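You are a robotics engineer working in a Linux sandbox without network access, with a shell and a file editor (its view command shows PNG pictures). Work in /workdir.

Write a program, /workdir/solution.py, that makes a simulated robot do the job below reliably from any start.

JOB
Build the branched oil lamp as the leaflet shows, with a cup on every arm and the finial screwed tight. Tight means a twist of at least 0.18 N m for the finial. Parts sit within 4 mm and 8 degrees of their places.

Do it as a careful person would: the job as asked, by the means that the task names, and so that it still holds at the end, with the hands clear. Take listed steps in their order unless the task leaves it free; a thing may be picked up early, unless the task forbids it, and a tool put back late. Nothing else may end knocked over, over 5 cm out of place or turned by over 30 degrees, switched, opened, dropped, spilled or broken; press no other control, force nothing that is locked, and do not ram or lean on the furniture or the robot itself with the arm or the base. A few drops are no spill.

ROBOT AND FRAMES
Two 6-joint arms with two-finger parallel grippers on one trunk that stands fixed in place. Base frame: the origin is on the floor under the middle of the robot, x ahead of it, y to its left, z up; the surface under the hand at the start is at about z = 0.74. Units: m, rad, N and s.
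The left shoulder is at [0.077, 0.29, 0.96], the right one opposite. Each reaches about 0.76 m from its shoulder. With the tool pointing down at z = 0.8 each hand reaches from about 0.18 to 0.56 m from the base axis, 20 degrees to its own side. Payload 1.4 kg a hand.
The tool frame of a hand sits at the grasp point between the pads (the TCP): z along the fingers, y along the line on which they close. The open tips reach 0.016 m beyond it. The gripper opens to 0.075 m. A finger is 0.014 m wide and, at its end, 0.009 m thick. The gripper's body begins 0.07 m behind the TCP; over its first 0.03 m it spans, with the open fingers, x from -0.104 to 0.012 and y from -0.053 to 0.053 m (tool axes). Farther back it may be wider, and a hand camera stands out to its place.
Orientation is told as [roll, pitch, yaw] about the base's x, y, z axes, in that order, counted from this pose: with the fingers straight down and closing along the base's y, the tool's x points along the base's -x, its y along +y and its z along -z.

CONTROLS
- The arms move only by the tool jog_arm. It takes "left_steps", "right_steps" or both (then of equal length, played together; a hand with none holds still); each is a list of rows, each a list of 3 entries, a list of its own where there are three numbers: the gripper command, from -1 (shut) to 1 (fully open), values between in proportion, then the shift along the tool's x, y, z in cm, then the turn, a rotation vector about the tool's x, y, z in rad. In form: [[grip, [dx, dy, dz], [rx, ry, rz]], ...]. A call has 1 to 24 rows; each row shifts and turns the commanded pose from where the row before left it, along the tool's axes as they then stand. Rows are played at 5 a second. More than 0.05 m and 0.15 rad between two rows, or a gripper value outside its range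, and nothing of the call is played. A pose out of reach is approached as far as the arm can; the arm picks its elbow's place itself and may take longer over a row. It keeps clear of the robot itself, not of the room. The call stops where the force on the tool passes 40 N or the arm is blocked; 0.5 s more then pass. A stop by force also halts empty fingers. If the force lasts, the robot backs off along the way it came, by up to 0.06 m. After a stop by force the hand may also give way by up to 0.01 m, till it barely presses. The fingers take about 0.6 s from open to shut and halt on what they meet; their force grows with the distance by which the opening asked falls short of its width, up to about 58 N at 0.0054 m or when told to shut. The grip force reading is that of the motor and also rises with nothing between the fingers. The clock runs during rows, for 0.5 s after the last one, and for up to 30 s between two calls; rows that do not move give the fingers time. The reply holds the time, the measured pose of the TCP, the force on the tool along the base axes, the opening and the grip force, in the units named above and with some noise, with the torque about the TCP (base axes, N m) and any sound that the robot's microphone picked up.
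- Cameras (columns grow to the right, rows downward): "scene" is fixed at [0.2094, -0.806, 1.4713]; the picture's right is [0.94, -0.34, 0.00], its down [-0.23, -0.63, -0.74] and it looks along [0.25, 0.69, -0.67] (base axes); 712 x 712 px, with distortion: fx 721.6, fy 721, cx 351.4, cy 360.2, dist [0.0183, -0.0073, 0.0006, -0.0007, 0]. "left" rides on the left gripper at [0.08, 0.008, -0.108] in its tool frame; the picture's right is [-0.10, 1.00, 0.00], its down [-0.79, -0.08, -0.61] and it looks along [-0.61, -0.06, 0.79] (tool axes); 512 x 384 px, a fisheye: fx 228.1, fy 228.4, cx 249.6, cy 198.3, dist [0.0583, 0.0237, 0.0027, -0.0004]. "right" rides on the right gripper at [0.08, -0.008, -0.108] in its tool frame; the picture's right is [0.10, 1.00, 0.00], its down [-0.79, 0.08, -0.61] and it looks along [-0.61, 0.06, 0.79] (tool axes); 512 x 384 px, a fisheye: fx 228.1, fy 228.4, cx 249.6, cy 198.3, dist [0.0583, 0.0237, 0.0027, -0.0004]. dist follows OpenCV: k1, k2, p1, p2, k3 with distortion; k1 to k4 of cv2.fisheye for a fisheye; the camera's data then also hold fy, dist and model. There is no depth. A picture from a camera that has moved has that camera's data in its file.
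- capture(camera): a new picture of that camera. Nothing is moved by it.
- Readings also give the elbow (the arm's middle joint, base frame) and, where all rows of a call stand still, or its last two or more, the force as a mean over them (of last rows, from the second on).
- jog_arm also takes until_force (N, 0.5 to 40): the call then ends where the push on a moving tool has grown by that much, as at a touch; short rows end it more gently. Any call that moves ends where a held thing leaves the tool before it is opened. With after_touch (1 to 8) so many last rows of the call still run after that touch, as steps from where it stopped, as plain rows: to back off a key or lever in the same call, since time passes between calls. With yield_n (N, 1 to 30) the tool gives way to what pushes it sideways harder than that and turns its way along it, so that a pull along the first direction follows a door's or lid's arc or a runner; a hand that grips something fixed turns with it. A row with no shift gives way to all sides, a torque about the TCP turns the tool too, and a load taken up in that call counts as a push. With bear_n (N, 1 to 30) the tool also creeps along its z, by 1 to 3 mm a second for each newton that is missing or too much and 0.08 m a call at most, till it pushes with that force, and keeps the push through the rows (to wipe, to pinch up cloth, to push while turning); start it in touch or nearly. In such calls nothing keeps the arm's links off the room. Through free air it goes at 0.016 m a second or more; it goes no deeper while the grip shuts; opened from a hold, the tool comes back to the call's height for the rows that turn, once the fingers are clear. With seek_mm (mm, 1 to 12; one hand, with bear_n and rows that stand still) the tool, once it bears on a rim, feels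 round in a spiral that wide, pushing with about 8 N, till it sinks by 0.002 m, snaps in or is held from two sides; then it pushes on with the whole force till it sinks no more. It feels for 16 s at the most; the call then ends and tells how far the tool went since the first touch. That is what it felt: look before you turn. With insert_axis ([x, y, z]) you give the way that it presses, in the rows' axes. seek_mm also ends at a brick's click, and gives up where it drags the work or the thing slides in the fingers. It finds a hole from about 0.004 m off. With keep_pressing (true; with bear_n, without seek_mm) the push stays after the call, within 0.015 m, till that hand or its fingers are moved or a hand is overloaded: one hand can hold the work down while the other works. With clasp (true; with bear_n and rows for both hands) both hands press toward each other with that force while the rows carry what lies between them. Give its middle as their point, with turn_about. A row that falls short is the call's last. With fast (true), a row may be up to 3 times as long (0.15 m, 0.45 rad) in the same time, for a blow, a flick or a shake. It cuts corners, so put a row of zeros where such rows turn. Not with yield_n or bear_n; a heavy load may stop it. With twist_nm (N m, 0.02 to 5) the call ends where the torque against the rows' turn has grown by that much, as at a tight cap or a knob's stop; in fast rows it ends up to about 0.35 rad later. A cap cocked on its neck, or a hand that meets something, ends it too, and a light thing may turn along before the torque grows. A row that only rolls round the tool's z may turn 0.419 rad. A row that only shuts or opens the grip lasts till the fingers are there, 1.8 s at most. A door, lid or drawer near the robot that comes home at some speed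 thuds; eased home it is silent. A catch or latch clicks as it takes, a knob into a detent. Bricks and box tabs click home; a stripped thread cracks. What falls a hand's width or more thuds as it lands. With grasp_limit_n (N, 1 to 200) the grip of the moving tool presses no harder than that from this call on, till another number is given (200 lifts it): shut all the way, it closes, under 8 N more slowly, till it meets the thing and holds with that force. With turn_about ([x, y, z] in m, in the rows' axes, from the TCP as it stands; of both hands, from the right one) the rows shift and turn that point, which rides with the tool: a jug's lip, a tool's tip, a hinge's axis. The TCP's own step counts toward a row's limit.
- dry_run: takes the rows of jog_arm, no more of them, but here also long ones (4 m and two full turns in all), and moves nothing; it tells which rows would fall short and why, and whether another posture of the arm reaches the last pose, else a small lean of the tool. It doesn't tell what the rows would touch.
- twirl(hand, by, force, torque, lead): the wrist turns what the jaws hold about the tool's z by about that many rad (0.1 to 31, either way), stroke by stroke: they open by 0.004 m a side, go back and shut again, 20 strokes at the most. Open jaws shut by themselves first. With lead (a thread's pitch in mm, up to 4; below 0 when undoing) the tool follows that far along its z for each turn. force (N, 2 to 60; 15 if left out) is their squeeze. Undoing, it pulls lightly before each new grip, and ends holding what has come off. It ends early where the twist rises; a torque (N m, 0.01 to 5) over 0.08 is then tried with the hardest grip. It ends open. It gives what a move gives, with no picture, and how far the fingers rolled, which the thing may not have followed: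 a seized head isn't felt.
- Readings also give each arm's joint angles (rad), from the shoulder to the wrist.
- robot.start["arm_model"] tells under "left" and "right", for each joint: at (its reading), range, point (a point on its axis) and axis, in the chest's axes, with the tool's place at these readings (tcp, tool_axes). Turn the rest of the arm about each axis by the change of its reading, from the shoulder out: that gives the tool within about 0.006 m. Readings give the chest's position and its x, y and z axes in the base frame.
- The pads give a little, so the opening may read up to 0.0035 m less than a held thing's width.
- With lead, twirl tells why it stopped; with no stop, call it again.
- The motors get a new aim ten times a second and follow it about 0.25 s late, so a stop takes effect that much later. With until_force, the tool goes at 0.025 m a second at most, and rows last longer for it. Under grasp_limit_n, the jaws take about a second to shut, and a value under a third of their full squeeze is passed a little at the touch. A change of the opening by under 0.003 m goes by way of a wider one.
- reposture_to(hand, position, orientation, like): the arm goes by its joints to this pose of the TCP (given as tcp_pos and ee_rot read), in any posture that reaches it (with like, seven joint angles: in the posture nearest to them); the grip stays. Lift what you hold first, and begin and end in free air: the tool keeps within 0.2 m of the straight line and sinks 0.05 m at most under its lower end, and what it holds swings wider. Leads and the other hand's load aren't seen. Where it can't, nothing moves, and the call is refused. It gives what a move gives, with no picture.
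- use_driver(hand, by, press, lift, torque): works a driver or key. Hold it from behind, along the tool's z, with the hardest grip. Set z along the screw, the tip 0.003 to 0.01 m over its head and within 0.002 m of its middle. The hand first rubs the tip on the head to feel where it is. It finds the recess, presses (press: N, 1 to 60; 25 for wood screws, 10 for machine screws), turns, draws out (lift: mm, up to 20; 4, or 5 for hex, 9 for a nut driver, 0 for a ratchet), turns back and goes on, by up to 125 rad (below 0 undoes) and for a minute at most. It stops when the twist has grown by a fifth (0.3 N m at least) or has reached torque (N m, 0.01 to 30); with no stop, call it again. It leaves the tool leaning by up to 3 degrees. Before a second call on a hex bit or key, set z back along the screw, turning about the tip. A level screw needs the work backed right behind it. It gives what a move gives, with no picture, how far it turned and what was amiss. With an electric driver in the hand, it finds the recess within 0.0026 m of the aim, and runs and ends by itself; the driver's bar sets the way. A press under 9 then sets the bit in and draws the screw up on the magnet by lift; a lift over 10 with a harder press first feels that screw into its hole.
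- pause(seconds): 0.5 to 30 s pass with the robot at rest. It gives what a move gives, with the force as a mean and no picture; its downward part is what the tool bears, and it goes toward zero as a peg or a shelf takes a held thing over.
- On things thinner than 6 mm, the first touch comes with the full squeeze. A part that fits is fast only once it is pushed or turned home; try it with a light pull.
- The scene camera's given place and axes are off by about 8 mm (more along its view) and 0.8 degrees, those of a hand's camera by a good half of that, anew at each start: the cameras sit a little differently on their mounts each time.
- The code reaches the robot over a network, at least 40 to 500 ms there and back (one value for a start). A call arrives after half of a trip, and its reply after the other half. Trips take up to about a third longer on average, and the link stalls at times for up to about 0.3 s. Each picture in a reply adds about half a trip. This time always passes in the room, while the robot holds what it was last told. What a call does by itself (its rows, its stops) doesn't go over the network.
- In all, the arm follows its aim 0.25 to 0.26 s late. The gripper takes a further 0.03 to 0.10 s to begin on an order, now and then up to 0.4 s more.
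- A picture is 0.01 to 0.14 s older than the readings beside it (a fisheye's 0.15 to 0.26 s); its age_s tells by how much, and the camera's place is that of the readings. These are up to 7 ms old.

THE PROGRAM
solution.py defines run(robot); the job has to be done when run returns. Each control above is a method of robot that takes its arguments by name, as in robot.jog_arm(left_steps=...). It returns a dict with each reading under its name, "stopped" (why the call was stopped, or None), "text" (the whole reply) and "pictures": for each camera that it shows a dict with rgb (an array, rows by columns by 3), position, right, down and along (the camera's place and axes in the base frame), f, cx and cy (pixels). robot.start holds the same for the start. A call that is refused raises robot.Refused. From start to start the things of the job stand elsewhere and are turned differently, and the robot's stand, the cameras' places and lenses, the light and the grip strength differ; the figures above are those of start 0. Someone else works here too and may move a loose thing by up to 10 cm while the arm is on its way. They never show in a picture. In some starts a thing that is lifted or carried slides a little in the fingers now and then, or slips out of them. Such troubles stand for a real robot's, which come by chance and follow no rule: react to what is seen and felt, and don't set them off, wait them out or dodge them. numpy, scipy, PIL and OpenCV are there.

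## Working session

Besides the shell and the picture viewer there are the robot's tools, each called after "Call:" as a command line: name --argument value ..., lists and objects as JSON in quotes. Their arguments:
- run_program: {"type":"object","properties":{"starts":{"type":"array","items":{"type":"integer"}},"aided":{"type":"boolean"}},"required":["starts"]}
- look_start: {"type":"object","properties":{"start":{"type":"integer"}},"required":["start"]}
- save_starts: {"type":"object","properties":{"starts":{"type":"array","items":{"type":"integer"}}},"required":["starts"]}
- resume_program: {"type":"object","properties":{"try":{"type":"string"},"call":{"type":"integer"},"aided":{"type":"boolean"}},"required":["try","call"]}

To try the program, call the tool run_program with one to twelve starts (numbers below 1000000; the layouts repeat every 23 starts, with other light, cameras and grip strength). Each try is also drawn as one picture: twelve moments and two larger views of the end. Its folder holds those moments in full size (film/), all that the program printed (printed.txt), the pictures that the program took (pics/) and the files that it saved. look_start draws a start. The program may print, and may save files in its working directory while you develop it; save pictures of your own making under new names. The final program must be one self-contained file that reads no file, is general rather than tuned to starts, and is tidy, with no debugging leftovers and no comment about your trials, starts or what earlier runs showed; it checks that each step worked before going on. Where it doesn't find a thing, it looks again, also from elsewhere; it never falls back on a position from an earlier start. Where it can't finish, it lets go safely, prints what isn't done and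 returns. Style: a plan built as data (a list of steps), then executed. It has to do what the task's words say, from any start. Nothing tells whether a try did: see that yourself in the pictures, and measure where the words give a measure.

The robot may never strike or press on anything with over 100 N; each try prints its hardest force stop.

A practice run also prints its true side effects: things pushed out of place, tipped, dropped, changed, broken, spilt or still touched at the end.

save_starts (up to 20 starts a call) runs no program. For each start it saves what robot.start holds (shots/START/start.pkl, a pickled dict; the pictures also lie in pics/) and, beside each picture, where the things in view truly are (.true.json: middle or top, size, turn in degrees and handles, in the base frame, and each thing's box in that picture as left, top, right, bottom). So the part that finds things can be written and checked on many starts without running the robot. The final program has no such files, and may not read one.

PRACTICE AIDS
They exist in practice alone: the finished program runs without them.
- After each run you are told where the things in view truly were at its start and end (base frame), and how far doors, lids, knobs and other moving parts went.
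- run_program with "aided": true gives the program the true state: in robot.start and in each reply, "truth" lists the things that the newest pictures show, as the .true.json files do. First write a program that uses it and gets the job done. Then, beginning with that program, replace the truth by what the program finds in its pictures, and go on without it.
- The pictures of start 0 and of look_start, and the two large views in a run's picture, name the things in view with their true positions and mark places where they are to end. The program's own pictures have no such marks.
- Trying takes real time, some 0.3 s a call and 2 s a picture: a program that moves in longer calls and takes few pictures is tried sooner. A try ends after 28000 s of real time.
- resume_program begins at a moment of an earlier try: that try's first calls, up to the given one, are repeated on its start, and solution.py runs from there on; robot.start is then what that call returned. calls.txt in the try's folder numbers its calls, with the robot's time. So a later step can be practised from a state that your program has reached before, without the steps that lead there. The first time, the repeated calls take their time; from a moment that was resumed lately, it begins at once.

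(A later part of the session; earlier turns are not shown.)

Call:
run_program --starts '[25,26,30,31,32,39,40,41]' --aided true

```text
start 25: the program ran to its end; ended at 1617 s after 734 calls; force stops 0; side effects: none; picture: runs/026_start25/film.png
truly, at the start (base frame, m): lamp foot middle [0.362, -0.101, 0.849], turned -87.0 degrees; drip dish middle [0.554, -0.332, 0.751], turned 58.0 degrees; short baluster middle [0.314, -0.243, 0.755], turned 55.0 degrees; cross hub middle [0.318, -0.412, 0.749], turned 168.0 degrees; long lamp arm middle [0.283, 0.074, 0.747], turned -122.0 degrees; oil cup middle [0.445, 0.053, 0.754], turned 115.0 degrees; long lamp arm middle [0.203, 0.229, 0.74], turned -9.0 degrees; oil cup middle [0.593, 0.335, 0.754], turned 13.0 degrees; long lamp arm middle [0.304, 0.419, 0.748], turned -3.0 degrees; oil cup middle [0.503, -0.182, 0.754], turned 4.0 degrees; long lamp arm middle [0.583, 0.21, 0.747], turned -170.0 degrees; oil cup middle [0.275, 0.142, 0.754], turned -179.0 degrees; tall baluster middle [0.586, -0.115, 0.77], turned 108.0 degrees; straight hub middle [0.285, -0.543, 0.749], turned 158.0 degrees; short lamp arm middle [0.601, 0.061, 0.747], turned -122.0 degrees; oil cup middle [0.439, 0.138, 0.754], turned -168.0 degrees
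truly, at the end (base frame, m): lamp foot middle [0.356, -0.101, 0.849], turned -48.0 degrees; drip dish middle [0.357, -0.1, 0.775], turned 165.0 degrees; short baluster middle [0.356, -0.101, 0.801], turned 56.0 degrees; cross hub middle [0.356, -0.101, 0.825], turned -136.0 degrees; long lamp arm middle [0.311, -0.053, 0.841], turned 134.0 degrees; oil cup middle [0.445, 0.053, 0.754], turned 115.0 degrees; long lamp arm middle [0.195, 0.224, 0.74], turned -60.0 degrees; oil cup middle [0.593, 0.335, 0.754], turned 13.0 degrees; long lamp arm middle [0.404, -0.055, 0.841], turned 44.0 degrees; oil cup middle [0.503, -0.182, 0.754], turned 4.0 degrees; long lamp arm middle [0.402, -0.148, 0.841], turned -46.0 degrees; oil cup middle [0.275, 0.142, 0.754], turned -179.0 degrees; tall baluster middle [0.586, -0.115, 0.77], turned 108.0 degrees; straight hub middle [0.285, -0.543, 0.749], turned 158.0 degrees; short lamp arm middle [0.601, 0.061, 0.747], turned -122.0 degrees; oil cup middle [0.439, 0.138, 0.754], turned -168.0 degrees
525 mount long arm 4 of 4: the fingers did not close on the long arm as they should
529 mount long arm 4 of 4: the long arm is not where it was
643 mount long arm 4 of 4: no long arm can be taken
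733 mount long arm 4 of 4: no long arm can be taken
734 undone ['mount long arm 4 of 4'] 15

start 26: the program ran to its end; ended at 1511 s after 641 calls; force stops 1, the hardest at 40 N; side effects: tree long1 is still touched; picture: runs/026_start26/film.png
truly, at the start (base frame, m): lamp foot middle [0.395, -0.114, 0.849], turned 152.0 degrees; drip dish middle [0.586, -0.287, 0.751], turned 76.0 degrees; short baluster middle [0.583, -0.167, 0.755], turned 65.0 degrees; cross hub middle [0.485, -0.563, 0.749], turned 38.0 degrees; long lamp arm middle [0.349, 0.231, 0.747], turned 101.0 degrees; oil cup middle [0.536, -0.017, 0.754], turned -11.0 degrees; long lamp arm middle [0.418, 0.295, 0.769], turned 96.0 degrees; oil cup middle [0.383, 0.072, 0.754], turned 163.0 degrees; long lamp arm middle [0.628, 0.147, 0.747], turned 64.0 degrees; oil cup middle [0.655, -0.086, 0.754], turned 14.0 degrees; long lamp arm middle [0.659, 0.008, 0.748], turned 55.0 degrees; oil cup middle [0.473, 0.062, 0.754], turned -150.0 degrees; tall baluster middle [0.347, -0.424, 0.77], turned -124.0 degrees; straight hub middle [0.617, -0.458, 0.749], turned 96.0 degrees; short lamp arm middle [0.353, 0.414, 0.747], turned -115.0 degrees; oil cup middle [0.654, 0.329, 0.754], turned 111.0 degrees
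truly, at the end (base frame, m): lamp foot middle [0.366, -0.092, 0.849], turned -143.0 degrees; drip dish middle [0.366, -0.092, 0.775], turned 97.0 degrees; short baluster middle [0.366, -0.092, 0.801], turned 140.0 degrees; cross hub middle [0.366, -0.092, 0.825], turned 127.0 degrees; long lamp arm middle [0.327, -0.04, 0.841], turned 127.0 degrees; oil cup middle [0.536, -0.017, 0.754], turned -11.0 degrees; long lamp arm middle [0.462, 0.2, 0.768], turned 156.0 degrees; oil cup middle [0.38, 0.08, 0.754], turned 159.0 degrees; long lamp arm middle [0.406, -0.145, 0.841], turned -53.0 degrees; oil cup middle [0.655, -0.086, 0.754], turned 14.0 degrees; long lamp arm middle [0.419, -0.053, 0.841], turned 37.0 degrees; oil cup middle [0.473, 0.062, 0.754], turned -150.0 degrees; tall baluster middle [0.347, -0.424, 0.77], turned -124.0 degrees; straight hub middle [0.617, -0.458, 0.749], turned 96.0 degrees; oil cup middle [0.654, 0.329, 0.754], turned 111.0 degrees; short lamp arm middle [0.518, 0.223, 0.748], turned -159.0 degrees
285 mount long arm 2 of 4: the right hand was held up
564 mount long arm 4 of 4: the right hand was held up
594 mount long arm 4 of 4: the right hand was held up
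599 find the parts: the right hand was held up
618 mount long arm 4 of 4: the right hand was held up
636 mount long arm 4 of 4: the right hand was held up
641 leaving: the right hand was held up
641 undone ['mount long arm 4 of 4'] 15

start 30: the program ran to its end; ended at 3145 s after 1333 calls; force stops 0; side effects: none; picture: runs/026_start30/film.png
truly, at the start (base frame, m): lamp foot middle [0.324, -0.118, 0.849], turned -80.0 degrees; drip dish middle [0.614, -0.269, 0.751], turned 72.0 degrees; short baluster middle [0.283, -0.429, 0.755], turned 166.0 degrees; cross hub middle [0.657, -0.503, 0.749], turned 69.0 degrees; long lamp arm middle [0.308, 0.106, 0.747], turned 130.0 degrees; oil cup middle [0.401, 0.035, 0.754], turned 58.0 degrees; long lamp arm middle [0.466, 0.117, 0.747], turned -158.0 degrees; oil cup middle [0.606, -0.066, 0.754], turned -84.0 degrees; long lamp arm middle [0.43, 0.363, 0.753], turned -6.0 degrees; oil cup middle [0.269, 0.296, 0.754], turned 76.0 degrees; long lamp arm middle [0.588, 0.262, 0.748], turned 98.0 degrees; oil cup middle [0.496, -0.18, 0.754], turned 19.0 degrees; tall baluster middle [0.484, -0.275, 0.77], turned 5.0 degrees; straight hub middle [0.325, -0.31, 0.749], turned -134.0 degrees; short lamp arm middle [0.64, 0.142, 0.747], turned 176.0 degrees; oil cup middle [0.605, -0.148, 0.754], turned 18.0 degrees
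truly, at the end (base frame, m): lamp foot middle [0.349, -0.107, 0.849], turned -46.0 degrees; drip dish middle [0.349, -0.107, 0.775], turned 59.0 degrees; short baluster middle [0.349, -0.107, 0.801], turned -163.0 degrees; cross hub middle [0.349, -0.107, 0.825], turned 131.0 degrees; long lamp arm middle [0.393, -0.156, 0.841], turned -49.0 degrees; oil cup middle [0.268, -0.179, 0.87], turned 67.0 degrees; long lamp arm middle [0.305, -0.058, 0.841], turned 131.0 degrees; oil cup middle [0.304, -0.052, 0.949], turned -60.0 degrees; long lamp arm middle [0.3, -0.151, 0.841], turned -139.0 degrees; oil cup middle [0.394, -0.162, 0.949], turned 11.0 degrees; long lamp arm middle [0.398, -0.064, 0.841], turned 41.0 degrees; oil cup middle [0.278, -0.026, 0.87], turned 57.0 degrees; tall baluster middle [0.349, -0.107, 0.864], turned -1.0 degrees; straight hub middle [0.349, -0.107, 0.903], turned -50.0 degrees; short lamp arm middle [0.379, -0.144, 0.92], turned -50.0 degrees; oil cup middle [0.43, -0.036, 0.87], turned 10.0 degrees
230 mount long arm 1 of 4: the long arm does not sit in the fingers as it should
231 find the parts: the long arm slipped out of the fingers
781 mount short arm 1 of 2: the fingers did not close on the short arm as they should
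1225 inspect the lamp: the cup does not sit on the long arm
1333 undone [] 0

start 31: the program ran to its end; ended at 3635 s after 1347 calls; force stops 0; side effects: none; picture: runs/026_start31/film.png
truly, at the start (base frame, m): lamp foot middle [0.342, -0.154, 0.849], turned -94.0 degrees; drip dish middle [0.528, -0.263, 0.751], turned 159.0 degrees; short baluster middle [0.465, -0.137, 0.755], turned -165.0 degrees; cross hub middle [0.384, -0.334, 0.749], turned 129.0 degrees; long lamp arm middle [0.297, 0.283, 0.766], turned 62.0 degrees; oil cup middle [0.34, -0.021, 0.754], turned -57.0 degrees; long lamp arm middle [0.567, 0.052, 0.747], turned 118.0 degrees; oil cup middle [0.315, 0.053, 0.754], turned -21.0 degrees; long lamp arm middle [0.576, 0.385, 0.747], turned -134.0 degrees; oil cup middle [0.415, -0.006, 0.754], turned -103.0 degrees; long lamp arm middle [0.555, 0.168, 0.748], turned 0.0 degrees; oil cup middle [0.416, 0.064, 0.754], turned -75.0 degrees; tall baluster middle [0.291, -0.438, 0.77], turned -2.0 degrees; straight hub middle [0.379, -0.457, 0.749], turned 171.0 degrees; short lamp arm middle [0.551, -0.058, 0.747], turned -162.0 degrees; oil cup middle [0.313, 0.172, 0.754], turned 169.0 degrees
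truly, at the end (base frame, m): lamp foot middle [0.375, -0.103, 0.849], turned -131.0 degrees; drip dish middle [0.375, -0.102, 0.775], turned -111.0 degrees; short baluster middle [0.375, -0.103, 0.801], turned -100.0 degrees; cross hub middle [0.375, -0.103, 0.825], turned -41.0 degrees; long lamp arm middle [0.332, -0.152, 0.841], turned -131.0 degrees; oil cup middle [0.447, -0.022, 0.87], turned -28.0 degrees; long lamp arm middle [0.419, -0.053, 0.841], turned 49.0 degrees; oil cup middle [0.295, -0.031, 0.87], turned -25.0 degrees; long lamp arm middle [0.326, -0.059, 0.841], turned 139.0 degrees; oil cup middle [0.425, -0.152, 0.949], turned -94.0 degrees; long lamp arm middle [0.424, -0.146, 0.841], turned -41.0 degrees; oil cup middle [0.456, -0.174, 0.87], turned -87.0 degrees; tall baluster middle [0.375, -0.102, 0.864], turned -18.0 degrees; straight hub middle [0.375, -0.103, 0.903], turned -45.0 degrees; short lamp arm middle [0.341, -0.07, 0.92], turned 135.0 degrees; oil cup middle [0.324, -0.053, 0.949], turned 147.0 degrees
1347 undone [] 0

start 32: the program ran to its end; ended at 4191 s after 1582 calls; force stops 0; side effects: none; picture: runs/026_start32/film.png
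truly, at the start (base frame, m): lamp foot middle [0.338, -0.194, 0.849], turned -125.0 degrees; drip dish middle [0.7, -0.514, 0.751], turned 23.0 degrees; short baluster middle [0.449, -0.401, 0.755], turned 127.0 degrees; cross hub middle [0.388, -0.686, 0.749], turned -7.0 degrees; long lamp arm middle [0.648, 0.082, 0.749], turned -14.0 degrees; oil cup middle [0.443, -0.003, 0.754], turned 171.0 degrees; long lamp arm middle [0.632, -0.193, 0.747], turned -73.0 degrees; oil cup middle [0.303, -0.018, 0.754], turned 174.0 degrees; long lamp arm middle [0.276, 0.074, 0.748], turned 82.0 degrees; oil cup middle [0.48, -0.259, 0.754], turned 177.0 degrees; long lamp arm middle [0.645, 0.034, 0.747], turned -65.0 degrees; oil cup middle [0.541, -0.087, 0.754], turned -104.0 degrees; tall baluster middle [0.594, -0.382, 0.77], turned 100.0 degrees; straight hub middle [0.349, -0.368, 0.749], turned 0.0 degrees; short lamp arm middle [0.293, 0.192, 0.747], turned 101.0 degrees; oil cup middle [0.553, -0.195, 0.754], turned 112.0 degrees
truly, at the end (base frame, m): lamp foot middle [0.36, -0.116, 0.849], turned -138.0 degrees; drip dish middle [0.36, -0.115, 0.775], turned 147.0 degrees; short baluster middle [0.36, -0.115, 0.801], turned 178.0 degrees; cross hub middle [0.36, -0.115, 0.825], turned 129.0 degrees; long lamp arm middle [0.411, -0.074, 0.841], turned 39.0 degrees; oil cup middle [0.316, -0.06, 0.949], turned -113.0 degrees; long lamp arm middle [0.319, -0.064, 0.841], turned 129.0 degrees; oil cup middle [0.403, -0.17, 0.949], turned 178.0 degrees; long lamp arm middle [0.401, -0.167, 0.841], turned -51.0 degrees; oil cup middle [0.276, -0.183, 0.87], turned -175.0 degrees; long lamp arm middle [0.309, -0.157, 0.841], turned -141.0 degrees; oil cup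 middle [0.292, -0.031, 0.87], turned -108.0 degrees; tall baluster middle [0.36, -0.115, 0.864], turned 156.0 degrees; straight hub middle [0.36, -0.116, 0.903], turned -51.0 degrees; short lamp arm middle [0.389, -0.153, 0.92], turned -51.0 degrees; oil cup middle [0.444, -0.048, 0.87], turned 113.0 degrees
83 place the foot: the cup slipped out of the fingers
280 mount long arm 1 of 4: the long arm slipped out of the fingers
364 mount long arm 2 of 4: the fingers did not close on the long arm as they should
373 mount long arm 2 of 4: the fingers did not close on the long arm as they should
382 mount long arm 2 of 4: the fingers did not close on the long arm as they should
479 mount long arm 3 of 4: the long arm is not where it was
503 mount long arm 3 of 4: the long arm slipped out of the fingers
720 mount long arm 4 of 4: the long arm slipped out of the fingers
969 mount straight hub 1 of 1: the straight hub slipped out of the fingers
989 mount straight hub 1 of 1: the straight hub slipped out of the fingers
1164 mount short arm 2 of 2: the short arm slipped out of the fingers
1582 undone [] 0

start 39: the program ran to its end; ended at 2916 s after 1241 calls; force stops 0; side effects: none; picture: runs/026_start39/film.png
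truly, at the start (base frame, m): lamp foot middle [0.491, -0.166, 0.849], turned -84.0 degrees; drip dish middle [0.554, -0.471, 0.751], turned 178.0 degrees; short baluster middle [0.526, -0.689, 0.755], turned -53.0 degrees; cross hub middle [0.375, -0.566, 0.749], turned -56.0 degrees; long lamp arm middle [0.345, -0.201, 0.747], turned -81.0 degrees; oil cup middle [0.525, -0.026, 0.754], turned 84.0 degrees; long lamp arm middle [0.489, 0.249, 0.769], turned 73.0 degrees; oil cup middle [0.33, -0.019, 0.754], turned 174.0 degrees; long lamp arm middle [0.403, 0.076, 0.747], turned -149.0 degrees; oil cup middle [0.696, -0.163, 0.754], turned 54.0 degrees; long lamp arm middle [0.668, 0.277, 0.747], turned -12.0 degrees; oil cup middle [0.609, -0.181, 0.754], turned -171.0 degrees; tall baluster middle [0.523, -0.336, 0.77], turned -40.0 degrees; straight hub middle [0.674, -0.465, 0.749], turned 11.0 degrees; short lamp arm middle [0.643, 0.012, 0.747], turned 102.0 degrees; oil cup middle [0.66, -0.076, 0.754], turned -131.0 degrees
truly, at the end (base frame, m): lamp foot middle [0.386, -0.112, 0.849], turned -132.0 degrees; drip dish middle [0.385, -0.112, 0.775], turned -88.0 degrees; short baluster middle [0.385, -0.112, 0.801], turned 26.0 degrees; cross hub middle [0.386, -0.112, 0.825], turned 48.0 degrees; long lamp arm middle [0.43, -0.063, 0.841], turned 48.0 degrees; oil cup middle [0.307, -0.039, 0.87], turned 97.0 degrees; long lamp arm middle [0.337, -0.067, 0.841], turned 138.0 degrees; oil cup middle [0.336, -0.161, 0.949], turned 126.0 degrees; long lamp arm middle [0.435, -0.156, 0.841], turned -42.0 degrees; oil cup middle [0.436, -0.061, 0.949], turned 74.0 degrees; long lamp arm middle [0.342, -0.16, 0.841], turned -132.0 degrees; oil cup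 middle [0.466, -0.184, 0.87], turned 180.0 degrees; tall baluster middle [0.386, -0.112, 0.864], turned 37.0 degrees; straight hub middle [0.386, -0.111, 0.903], turned 45.0 degrees; short lamp arm middle [0.353, -0.145, 0.92], turned -135.0 degrees; oil cup middle [0.459, -0.032, 0.87], turned -105.0 degrees
1241 undone [] 0

start 40: the program ran to its end; ended at 4107 s after 1652 calls; force stops 0; side effects: none; picture: runs/026_start40/film.png
truly, at the start (base frame, m): lamp foot middle [0.436, -0.21, 0.849], turned 88.0 degrees; drip dish middle [0.499, -0.391, 0.751], turned -125.0 degrees; short baluster middle [0.63, -0.241, 0.755], turned -95.0 degrees; cross hub middle [0.513, -0.574, 0.749], turned 117.0 degrees; long lamp arm middle [0.34, 0.38, 0.747], turned -107.0 degrees; oil cup middle [0.515, 0.092, 0.754], turned 168.0 degrees; long lamp arm middle [0.248, 0.062, 0.74], turned -12.0 degrees; oil cup middle [0.275, -0.073, 0.754], turned -47.0 degrees; long lamp arm middle [0.647, 0.205, 0.748], turned 118.0 degrees; oil cup middle [0.426, -0.015, 0.754], turned 29.0 degrees; long lamp arm middle [0.659, 0.056, 0.747], turned -92.0 degrees; oil cup middle [0.361, 0.113, 0.754], turned -62.0 degrees; tall baluster middle [0.377, -0.343, 0.77], turned -159.0 degrees; straight hub middle [0.298, -0.547, 0.749], turned 140.0 degrees; short lamp arm middle [0.584, -0.115, 0.747], turned 55.0 degrees; oil cup middle [0.584, 0.111, 0.754], turned 164.0 degrees
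truly, at the end (base frame, m): lamp foot middle [0.354, -0.13, 0.849], turned 46.0 degrees; drip dish middle [0.354, -0.13, 0.775], turned -124.0 degrees; short baluster middle [0.354, -0.129, 0.801], turned -84.0 degrees; cross hub middle [0.355, -0.13, 0.825], turned -133.0 degrees; long lamp arm middle [0.307, -0.085, 0.841], turned 137.0 degrees; oil cup middle [0.428, -0.051, 0.87], turned 135.0 degrees; long lamp arm middle [0.399, -0.081, 0.841], turned 47.0 degrees; oil cup middle [0.434, -0.203, 0.87], turned -132.0 degrees; long lamp arm middle [0.403, -0.174, 0.841], turned -43.0 degrees; oil cup middle [0.438, 0.376, 0.754], turned 76.0 degrees; long lamp arm middle [0.31, -0.178, 0.841], turned -133.0 degrees; oil cup middle [0.276, -0.056, 0.87], turned -77.0 degrees; tall baluster middle [0.354, -0.13, 0.864], turned -125.0 degrees; straight hub middle [0.354, -0.129, 0.903], turned -43.0 degrees; short lamp arm middle [0.39, 0.091, 0.747], turned -118.0 degrees; oil cup middle [0.584, 0.111, 0.754], turned 164.0 degrees
903 mount short arm 1 of 2: the fingers did not close on the short arm as they should
1158 mount short arm 1 of 2: the short arm does not get to its seat
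1406 mount short arm 1 of 2: the short arm does not get to its seat
1651 mount short arm 1 of 2: the short arm does not get to its seat
1652 undone ['mount short arm 1 of 2'] 8

start 41: the program ran to its end; ended at 3060 s after 1271 calls; force stops 0; side effects: none; picture: runs/026_start41/film.png
truly, at the start (base frame, m): lamp foot middle [0.49, 0.01, 0.849], turned -90.0 degrees; drip dish middle [0.568, -0.17, 0.751], turned -85.0 degrees; short baluster middle [0.344, -0.309, 0.755], turned 135.0 degrees; cross hub middle [0.463, -0.317, 0.749], turned 112.0 degrees; long lamp arm middle [0.473, 0.515, 0.753], turned 180.0 degrees; oil cup middle [0.395, 0.135, 0.754], turned -163.0 degrees; long lamp arm middle [0.44, 0.253, 0.753], turned 167.0 degrees; oil cup middle [0.347, 0.281, 0.754], turned 174.0 degrees; long lamp arm middle [0.47, 0.39, 0.769], turned 90.0 degrees; oil cup middle [0.626, 0.196, 0.754], turned 137.0 degrees; long lamp arm middle [0.658, 0.458, 0.747], turned -98.0 degrees; oil cup middle [0.665, -0.025, 0.754], turned 174.0 degrees; tall baluster middle [0.438, -0.439, 0.77], turned -28.0 degrees; straight hub middle [0.442, -0.107, 0.749], turned 160.0 degrees; short lamp arm middle [0.496, 0.158, 0.747], turned -52.0 degrees; oil cup middle [0.323, 0.168, 0.754], turned 25.0 degrees
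truly, at the end (base frame, m): lamp foot middle [0.357, -0.112, 0.849], turned -39.0 degrees; drip dish middle [0.356, -0.112, 0.775], turned -107.0 degrees; short baluster middle [0.356, -0.112, 0.801], turned 142.0 degrees; cross hub middle [0.357, -0.112, 0.825], turned 140.0 degrees; long lamp arm middle [0.306, -0.07, 0.841], turned 140.0 degrees; oil cup middle [0.274, -0.043, 0.87], turned -171.0 degrees; long lamp arm middle [0.408, -0.154, 0.841], turned -40.0 degrees; oil cup middle [0.288, -0.194, 0.87], turned 55.0 degrees; long lamp arm middle [0.399, -0.061, 0.841], turned 50.0 degrees; oil cup middle [0.408, -0.16, 0.949], turned 84.0 degrees; long lamp arm middle [0.315, -0.163, 0.841], turned -130.0 degrees; oil cup middle [0.44, -0.18, 0.87], turned 154.0 degrees; tall baluster middle [0.357, -0.112, 0.864], turned 3.0 degrees; straight hub middle [0.357, -0.112, 0.903], turned -43.0 degrees; short lamp arm middle [0.322, -0.079, 0.92], turned 137.0 degrees; oil cup middle [0.425, -0.029, 0.87], turned 20.0 degrees
443 mount long arm 4 of 4: the fingers did not close on the long arm as they should
451 mount long arm 4 of 4: the long arm slipped out of the fingers
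1271 undone [] 0
```

View /workdir/runs/026_start31/film.png

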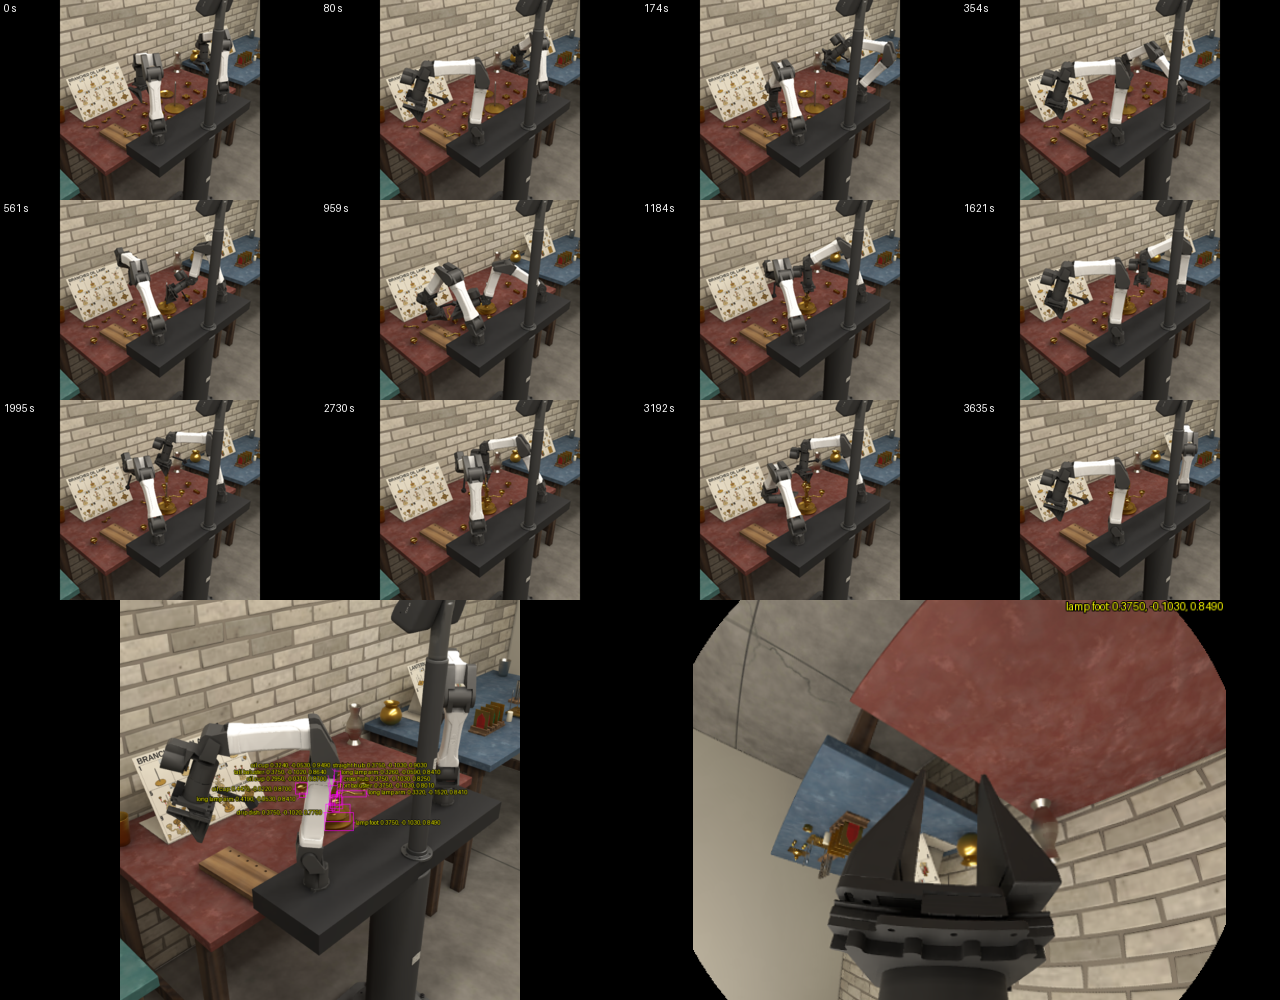

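```bash
cd /workdir; cat v/mock.txt; cat lg.sh; W=200 ./lg.sh 026_start26 255 300; echo ......; W=200 ./lg.sh 026_start26 520 641
```

```text
25 all calls 637 rows 7156 pics 303 cpu 108 {'slide': 2, 'pick': 24, 'hand_over': 6, 'put_down': 5, 'tight': 30}
31 all calls 599 rows 6796 pics 300 cpu 103 {'pick': 25, 'put_down': 6, 'tight': 29, 'slide': 1, 'hand_over': 5}
32 FAIL [mount long arm 2 of 4] calls 532 rows 5184 pics 215 cpu 210 {'pick': 34, 'put_down': 30, 'slide': 1, 'tight': 26, 'hand_over': 2}
#!/bin/bash
# lg.sh RUN from to [grep -v pattern]
awk -F'|' -v a=$2 -v b=$3 '$1+0>=a && $1+0<=b' /workdir/runs/$1*/log.txt | grep -v "== \|checkpoint\|done real" | grep -v "${4:-zzzz}" | cut -c1-${W:-210}
258|576   fit long arm [-1.2  1.1 -0.4  0.2  0.3  0. ] l=0.51 s=1.00/9,0.53/165 | cross hub [-1.   1.  -0.5 -1.5  1.   0.8] l=0.27 s=0.82/154,0.71/198 loc [0, 1]
258|576   off [ 0.05  1.74 24.86 -1.19 -0.97 -0.62]
261|588    settle [-0.1 -0.3 -1.1] [-0.7 -0.7 -0.4] [-0.1 -0.8 -0.4]
265|592   fit long arm [ 0.9 -0.4 -1.3 -0.7 -0.5  0. ] l=0.50 s=0.86/7,0.67/146,0.50/65 | cross hub [ 0.3 -0.1  0.4  0.3 -0.4 -0.6] l=0.29 s=0.86/155,0.73/181,0.53/148 loc [0, 0, 1]
265|592   off [-1.32  0.63  1.54  0.56  0.85  0.53]
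267|600    settle [-0.4 -0.8  1.1] [-0.6 -0.3 -0.3]
268|602   tap [0. 0.] [ 0.22 -1.01 -0.68]
269|603   tap [-0.52  0.47] [-0.95  1.24 -8.76]
270|608    glide [-0.3  0.6  2.9] F [-1.  1.  0.] w 10.9
272|608   fit long arm [ 0.2 -0.1  0.1 -0.4 -0.3 -0. ] l=0.20 s=0.00/0,0.54/28 | cross hub [ 0.  -0.3 -0.3  0.3 -0.3  0. ] l=0.25 s=0.87/153,0.48/92 loc [0, 0]
272|608   plugged [ 0.69 -0.4   0.64  0.29  0.47 -0.1 ]
272|608   end [ 0.69 -0.4   0.64  0.29  0.47 -0.1 ]
273|609    glide [-0.7  0.1  0.1] F [-0.  0.  0.] w 10.9
275|611    glide [ 0.2 -1.1  0.8] F [-1. -1. -1.] w 18.1
277|611   fit long arm [ 0.2 -0.5  0.3  0.   0.2  0. ] l=0.23 s=0.88/61,0.36/128 loc [0, 0]
277|611   sits [-0.08  0.03  0.08  0.24 -0.53 -0.54]
277|611    true off [('foot', array([  0.5,  -1.6, -96.8])), ('long arm', array([ 0.9, -3.6,  3.9]))]
277|611   plan_direct right long arm[658. -13. 748.] cpu 0.0 0
277|611   plan_direct left long arm[658. -13. 748.] cpu 0.0 0
277|611   plan_pass right long arm[658. -13. 748.] cpu 0.5 False
277|611   plan_pass left long arm[658. -13. 748.] cpu 0.1 False
277|611   plan_direct left long arm[631. 128. 748.] cpu 0.0 0
277|611   plan_direct right long arm[631. 128. 748.] cpu 0.0 0
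277|611   plan_pass left long arm[631. 128. 748.] cpu 1.0 False
277|611   plan_pass right long arm[631. 128. 748.] cpu 0.1 False
277|611   plan_direct left long arm[427. 283. 769.] cpu 0.2 0
277|611   plan_direct right long arm[427. 283. 769.] cpu 0.2 0
277|611   plan_pass left long arm[427. 283. 769.] cpu 4.8 False
277|611   plan_pass right long arm[427. 283. 769.] cpu 0.6 False
277|611   plan_stagings left long arm[658. -13. 748.] cpu 0.1 0
277|611   plan_stagings right long arm[658. -13. 748.] cpu 0.2 17
277|611  > pick right long arm[658. -13. 748.] grasp pinch [67.  1.  7.] z [ 0.72 -0.69 -0.  ] d 13.3
281|628   fit long arm [ 0.3  0.2 -0.1  0.3  0.1 -0.1] l=0.77 s=0.67/217 loc [1]
282|633    settle [ 0.  -0.5  1.9]
283|633   fit long arm [ 0.   0.2 -0.1  0.1  0.2  0.2] l=0.69 s=0.59/163 loc [1]
284|637    STOP jog_arm stopped in row 16 (right hand): the force on the tool passed its limit
284|637    settle [ -4.3  -3.7 -13.2]
285|639    glide [-0.1  1.   1.9] F [ 9.  4. -0.] w 16.8
285|639 PRINT mount long arm 2 of 4: the right hand was held up
285|639   plan_direct right long arm[658. -13. 748.] cpu 0.0 0
285|639   plan_direct left long arm[658. -13. 748.] cpu 0.0 0
285|639   plan_pass right long arm[658. -13. 748.] cpu 0.5 False
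285|639   plan_pass left long arm[658. -13. 748.] cpu 0.1 False
285|639   plan_direct left long arm[631. 128. 748.] cpu 0.0 0
285|639   plan_direct right long arm[631. 128. 748.] cpu 0.0 0
285|639   plan_pass left long arm[631. 128. 748.] cpu 1.0 False
285|639   plan_pass right long arm[631. 128. 748.] cpu 0.1 False
285|639   plan_direct left long arm[427. 283. 769.] cpu 0.2 0
285|639   plan_direct right long arm[427. 283. 769.] cpu 0.2 0
285|639   plan_pass left long arm[427. 283. 769.] cpu 5.0 False
285|639   plan_pass right long arm[427. 283. 769.] cpu 0.6 False
285|639   plan_stagings left long arm[658. -13. 748.] cpu 0.1 0
285|639   plan_stagings right long arm[658. -13. 748.] cpu 0.5 0
285|639   plan_stagings left long arm[631. 128. 748.] cpu 0.3 48
285|639   plan_stagings right long arm[631. 128. 748.] cpu 0.1 0
285|639  > pick left long arm[631. 128. 748.] grasp pinch [85.  2. 29.] z [ 0.04 -0.88  0.47] d 10.8
289|656   fit long arm [ 0.1 -0.  -0.  -0.3 -0.1 -0.2] l=0.82 s=0.78/217 loc [1]
293|672    settle [-2.4 -3.5 -6.2] [ 0.1 -0.   2.2] [ 1.6 -1.   1.4] [-1.1  0.4 -1.4]
294|672   fit long arm [ 0.4 -0.2 -0.2 -0.   0.5 -0.5] l=0.80 s=0.74/215 loc [1]
295|676    settle [ 0.1  0.5 -0.8]
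296|678   width 17.7 of 18.8
297|679    glide [-1.2  0.5 -0.9] F [ 4. -1. -2.] w 17.7
298|679   fit long arm [ 0.1  0.2  0.  -0.   0.4 -0.6] l=0.72 s=0.70/177 loc [1]
298|679   plan_stagings left long arm[629. 129. 787.] cpu 0.1 50
298|679  > put_down left
......
522|1209   fit long arm [ 0.5 -0.5 -0.1  0.2  0.2  0.2] l=0.71 s=0.67/189 loc [1]
526|1220   fit long arm [ 0.2 -0.1 -0.   0.1  0.1  0. ] l=0.70 s=0.63/46,0.69/188 loc [1, 1]
528|1228    settle [2.3 1.2 3.6] [-0.4  0.1 -1.4]
529|1228   fit long arm [-0.2 -0.   0.1  0.7  0.4  0.2] l=0.62 s=0.33/54,0.72/185 loc [1, 1]
533|1244    settle [-1.3 -0.6 -2.7] [0.7 0.3 2. ] [-0.4  0.5  2.2] [-0.6 -1.2 -1.7]
534|1246   width 11.2 of 11.2
536|1248    glide [ 0.5 -0.7 -0.2] F [-1. -0. -1.] w 25.6
538|1248   fit long arm [-0.   0.  -0.1  0.3  0.1  0.1] l=0.38 s=0.56/22,1.00/2 loc [1, 1]
539|1253   plan_direct right long arm[413.  92. 839.] cpu 1.5 0
539|1253   plan_pass right long arm[413.  92. 839.] cpu 0.1 False
539|1253   plan_stagings right long arm[413.  92. 839.] cpu 0.6 256
539|1253  > put_down right
542|1266   fit long arm [-0.  -0.  -0.  -0.1  0.1 -0. ] l=0.62 s=0.82/25 loc [1]
545|1278    settle [2.5 2.5 5. ] [-0.3 -1.2 -1.8] [ 0.7 -1.1 -0.1]
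546|1279    glide [-0.5 -0.9  4.6] F [ -6. -12.   3.] w 11.2
547|1280    glide [-1.  -2.3  0.8] F [ -8. -16.   0.] w 11.2
549|1282    glide [1.9 1.3 2.3] F [-1. -2. -2.] w 18.0
550|1282   fit long arm [ 0.1 -0.  -0.  -0.4 -0.1 -0.5] l=0.45 s=0.47/132 loc [1]
550|1282   plan_direct left long arm[389. 151. 792.] cpu 0.1 0
550|1282   plan_direct right long arm[389. 151. 792.] cpu 0.7 0
550|1282   plan_pass left long arm[389. 151. 792.] cpu 3.8 False
550|1282   plan_pass right long arm[389. 151. 792.] cpu 0.4 False
550|1282   plan_stagings left long arm[389. 151. 792.] cpu 1.2 40
550|1282   plan_stagings right long arm[389. 151. 792.] cpu 0.7 56
550|1282  > pick right long arm[389. 151. 792.] grasp pinch [ 1.  0. 12.] z [-0.62  0.   -0.79] d 7.6
553|1296   fit long arm [-0.   0.1 -0.   0.1 -0.  -0.1] l=0.46 s=0.35/176 loc [1]
554|1301    settle [1.6 0.5 0.9]
555|1301   fit long arm [-0.1 -0.2  0.  -0.3 -0.1 -0.3] l=0.45 s=0.37/145 loc [1]
558|1313    settle [0.8 1.  2.2] [ 0.5 -1.1 -1.4] [ 0.7 -0.1  0. ]
559|1315   width 11.3 of 11.2
560|1317    glide [0.6 0.6 2.1] F [-0.  0. -1.] w 11.2
561|1317   fit long arm [ 0.7  0.6 -0.1 -0.7  0.6 -0.2] l=0.46 s=0.80/26 loc [1]
561|1317   plan_stagings right long arm[377. 160. 840.] cpu 0.3 132
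561|1317  > put_down right
563|1322   fit long arm [ 0.2 -0.  -0.3 -0.   0.3 -0.3] l=0.51 s=0.64/40 loc [1]
564|1326    settle [ 6.1  2.6 15. ]
564|1326 PRINT mount long arm 4 of 4: the right hand was held up
564|1326   plan_direct right long arm[350. 147. 817.] cpu 0.0 0
564|1326   plan_pass right long arm[350. 147. 817.] cpu 0.1 False
564|1326   plan_stagings right long arm[350. 147. 817.] cpu 0.3 95
564|1326  > put_down right
566|1331   fit long arm [ 0.   0.1  0.  -0.2 -0.  -0.3] l=0.53 s=0.69/38 loc [1]
568|1340    settle [1.4 1.2 3.1] [0.3 0.4 0.4]
569|1341    glide [1.5 2.3 5.3] F [1. 3. 2.] w 11.2
570|1342    glide [-0.2 -0.6  1.1] F [ 4. 10. -1.] w 11.2
572|1345    glide [1.3 1.4 3.4] F [-4. -7. -1.] w 17.9
573|1345   fit long arm [ 0.1  0.   0.   0.2 -0.   0.2] l=0.45 s=0.45/156 loc [1]
573|1345   plan_direct left long arm[388. 150. 805.] cpu 0.1 0
573|1345   plan_direct right long arm[388. 150. 805.] cpu 0.8 14
573|1345  > pick right long arm[388. 150. 805.] grasp pinch [ 0.  0. 12.] z [-0.74  0.   -0.67] d 11.6
576|1352   fit long arm [ 0.  -0.1  0.  -0.3 -0.  -0.3] l=0.42 s=0.38/159 loc [1]
578|1360    settle [0.9 1.5 4.5] [ 0.2 -0.1  1.3]
579|1360   fit long arm [ 0.   0.1 -0.   0.1 -0.   0. ] l=0.38 s=0.37/134 loc [1]
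580|1365    settle [-0.1 -0.7 -0.7]
581|1366   width 11.3 of 11.2
582|1368    glide [ 0.4  0.2 -2.8] F [ -5. -12.   1.] w 11.3
583|1368   fit long arm [-0.1 -0.   0.  -0.  -0.1  0.1] l=0.51 s=0.62/54 loc [1]
583|1368   plan_direct right long arm[386. 147. 839.] cpu 0.1 50
583|1368  > seat right long arm pivot -0.00 drop 0.000 tilt 49
586|1380   fit long arm [-0.1 -0.1  0.   0.1  0.  -0. ] l=0.40 s=0.63/59 loc [1]
589|1385   fit long arm [ 1.  -2.5  1.9 -0.4  0.2 -0.2] l=0.27 s=0.71/51,0.38/17 | cross hub [-0.1  0.9  0.   0.9  0.1  1.4] l=0.31 s=0.64/141,0.81/123 loc [0, 1]
589|1385   off [ 2.37  6.42 26.07  1.59 -1.59 -2.5 ]
593|1400    settle [ 1.5 -4.8  1.7] [ 1.8 -4.4  1.2] [ 1.6 -4.2  1. ] [ 1.7 -3.9  0.8]
594|1402    glide [ 1.8 -4.4 -0.3] F [ 1. -2. -3.] w 11.3
594|1402 PRINT mount long arm 4 of 4: the right hand was held up
594|1402   plan_stagings right long arm[ 311. -148.  882.] cpu 0.2 17
594|1402  > put_down right
598|1418   fit long arm [ 0.5  0.2 -0.   0.1  0.  -0. ] l=0.54 s=0.67/48 loc [1]
599|1422    settle [16.1 12.1 36.9]
599|1422 PRINT find the parts: the right hand was held up
599|1422   plan_direct right long arm[448. 160. 801.] cpu 0.1 50
599|1422  > seat right long arm pivot -0.00 drop 0.000 tilt 50
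602|1433   fit long arm [-0.5 -0.4  0.1  0.   0.1  0. ] l=0.41 s=0.79/51 loc [1]
605|1438   fit long arm [-3.6 -4.7  1.2 -1.5  2.  -0.1] l=0.18 s=0.66/53,0.27/38 | cross hub [ 0.1  1.  -0.2 -0.3  0.2 -0.7] l=0.51 s=0.66/121,0.84/133 loc [0, 1]
605|1438   off [18.71  2.63 16.04 -0.1  -5.1   0.46]
606|1442    settle [-12.7 -10.8 -13. ]
607|1444    glide [-12.1 -10.9 -13.1] F [-2. -1. -4.] w 11.3
608|1446    glide [-12.3  -9.9 -13.1] F [-2. -1. -4.] w 11.3
609|1448    glide [-11.9 -10.7 -12.9] F [-3. -2. -1.] w 11.3
610|1449    glide [-12.  -10.3 -13.3] F [-6. -3.  1.] w 11.3
611|1451    glide [-12.  -10.6 -12.9] F [-3. -2.  0.] w 11.3
612|1452    glide [-12.4 -10.5 -13.6] F [-5. -4. -0.] w 11.3
613|1454    glide [-12.4  -9.9 -12.6] F [-1. -1. -1.] w 11.3
614|1455    glide [-12.4 -10.5 -13.2] F [-4. -3.  0.] w 11.3
615|1457    glide [-12.3 -10.  -13.7] F [-5. -5. -1.] w 11.3
616|1458    glide [-11.9 -10.7 -13. ] F [-3. -2. -1.] w 11.3
617|1460    glide [-12.6  -9.6 -13.6] F [-5. -3.  0.] w 11.3
618|1462    glide [-12.  -10.3 -12.7] F [-2. -1. -1.] w 11.3
618|1462 PRINT mount long arm 4 of 4: the right hand was held up
618|1462   plan_direct right long arm[ 297. -153.  873.] cpu 0.2 50
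618|1462  > seat right long arm pivot -0.00 drop 0.000 tilt 52
620|1466   fit long arm [ 0.1  0.1 -1.1  0.  -0.3 -0. ] l=0.35 s=0.82/27 loc [1]
623|1469   fit long arm [ 0.1 -1.8  1.3  0.2 -0.5 -0.2] l=0.22 s=0.79/22,0.10/33 | cross hub [ 0.1  0.2 -0.   0.3 -0.3 -0. ] l=0.44 s=0.63/150,0.75/88 loc [0, 1]
623|1469   fit long arm [-0.1 -0.1  0.2  0.2 -0.4  0. ] l=0.25 s=0.84/21,0.34/28 loc [0, 1]
623|1469   fit long arm [ 0.9  0.3 -0.4  1.  -1.6 -0.1] l=0.23 s=0.67/21,0.24/26 | cross hub [ 0.2 -0.2 -0.1  0.  -0.  -0. ] l=0.44 s=0.63/150,0.77/88 loc [0, 1]
623|1469   fit long arm [ 0.4  0.1 -0.2  0.3 -0.6 -0. ] l=0.25 s=0.73/24,0.27/27 | cross hub [ 0.1 -0.2 -0.1 -0.   0.  -0. ] l=0.44 s=0.64/147,0.75/88 loc [0, 1]
623|1469   off [16.78  2.38 24.4  -1.79  0.45 -0.89]
624|1473    settle [-12.  -11.5  -2.4]
625|1475    glide [-11.7 -10.7 -11.7] F [-2. -1. -4.] w 11.3
626|1477    glide [-12.1 -10.3 -10.8] F [-3. -1. -1.] w 11.3
627|1478    glide [-11.8 -10.8 -10.9] F [-4. -3. -1.] w 11.3
628|1480    glide [-11.5 -10.9 -10.8] F [-5. -3. -0.] w 11.3
629|1481    glide [-11.6 -10.8  -9.8] F [-2. -2. -2.] w 11.3
630|1483    glide [-11.9 -10.4 -10.7] F [-3. -3.  1.] w 11.3
631|1484    glide [-12.  -10.3 -10.5] F [-2. -1.  0.] w 11.3
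632|1486    glide [-11.2 -11.4 -10.9] F [-7. -3.  1.] w 11.3
633|1488    glide [-12.1 -10.2 -11. ] F [-2. -2. -1.] w 11.3
634|1489    glide [-11.7 -10.7 -10.5] F [-3. -1.  0.] w 11.3
635|1491    glide [-11.6 -10.5 -10.3] F [-3. -2. -1.] w 11.3
636|1492    glide [-11.8 -10.5 -10.6] F [-2. -1.  0.] w 11.3
636|1492 PRINT mount long arm 4 of 4: the right hand was held up
637|1498   plan_stagings right long arm[ 298. -153.  874.] cpu 0.4 49
637|1498  > put_down right
640|1507   fit long arm [ 0.  0. -0. -0. -0.  0.] l=0.56 s=0.76/24 loc [1]
641|1511    settle [18.3 13.1 36.9]
641|1511 PRINT leaving: the right hand was held up
641|1511 PRINT undone ['mount long arm 4 of 4'] 15
641|1511 end real 1365 wait 1118 cpu 156
```

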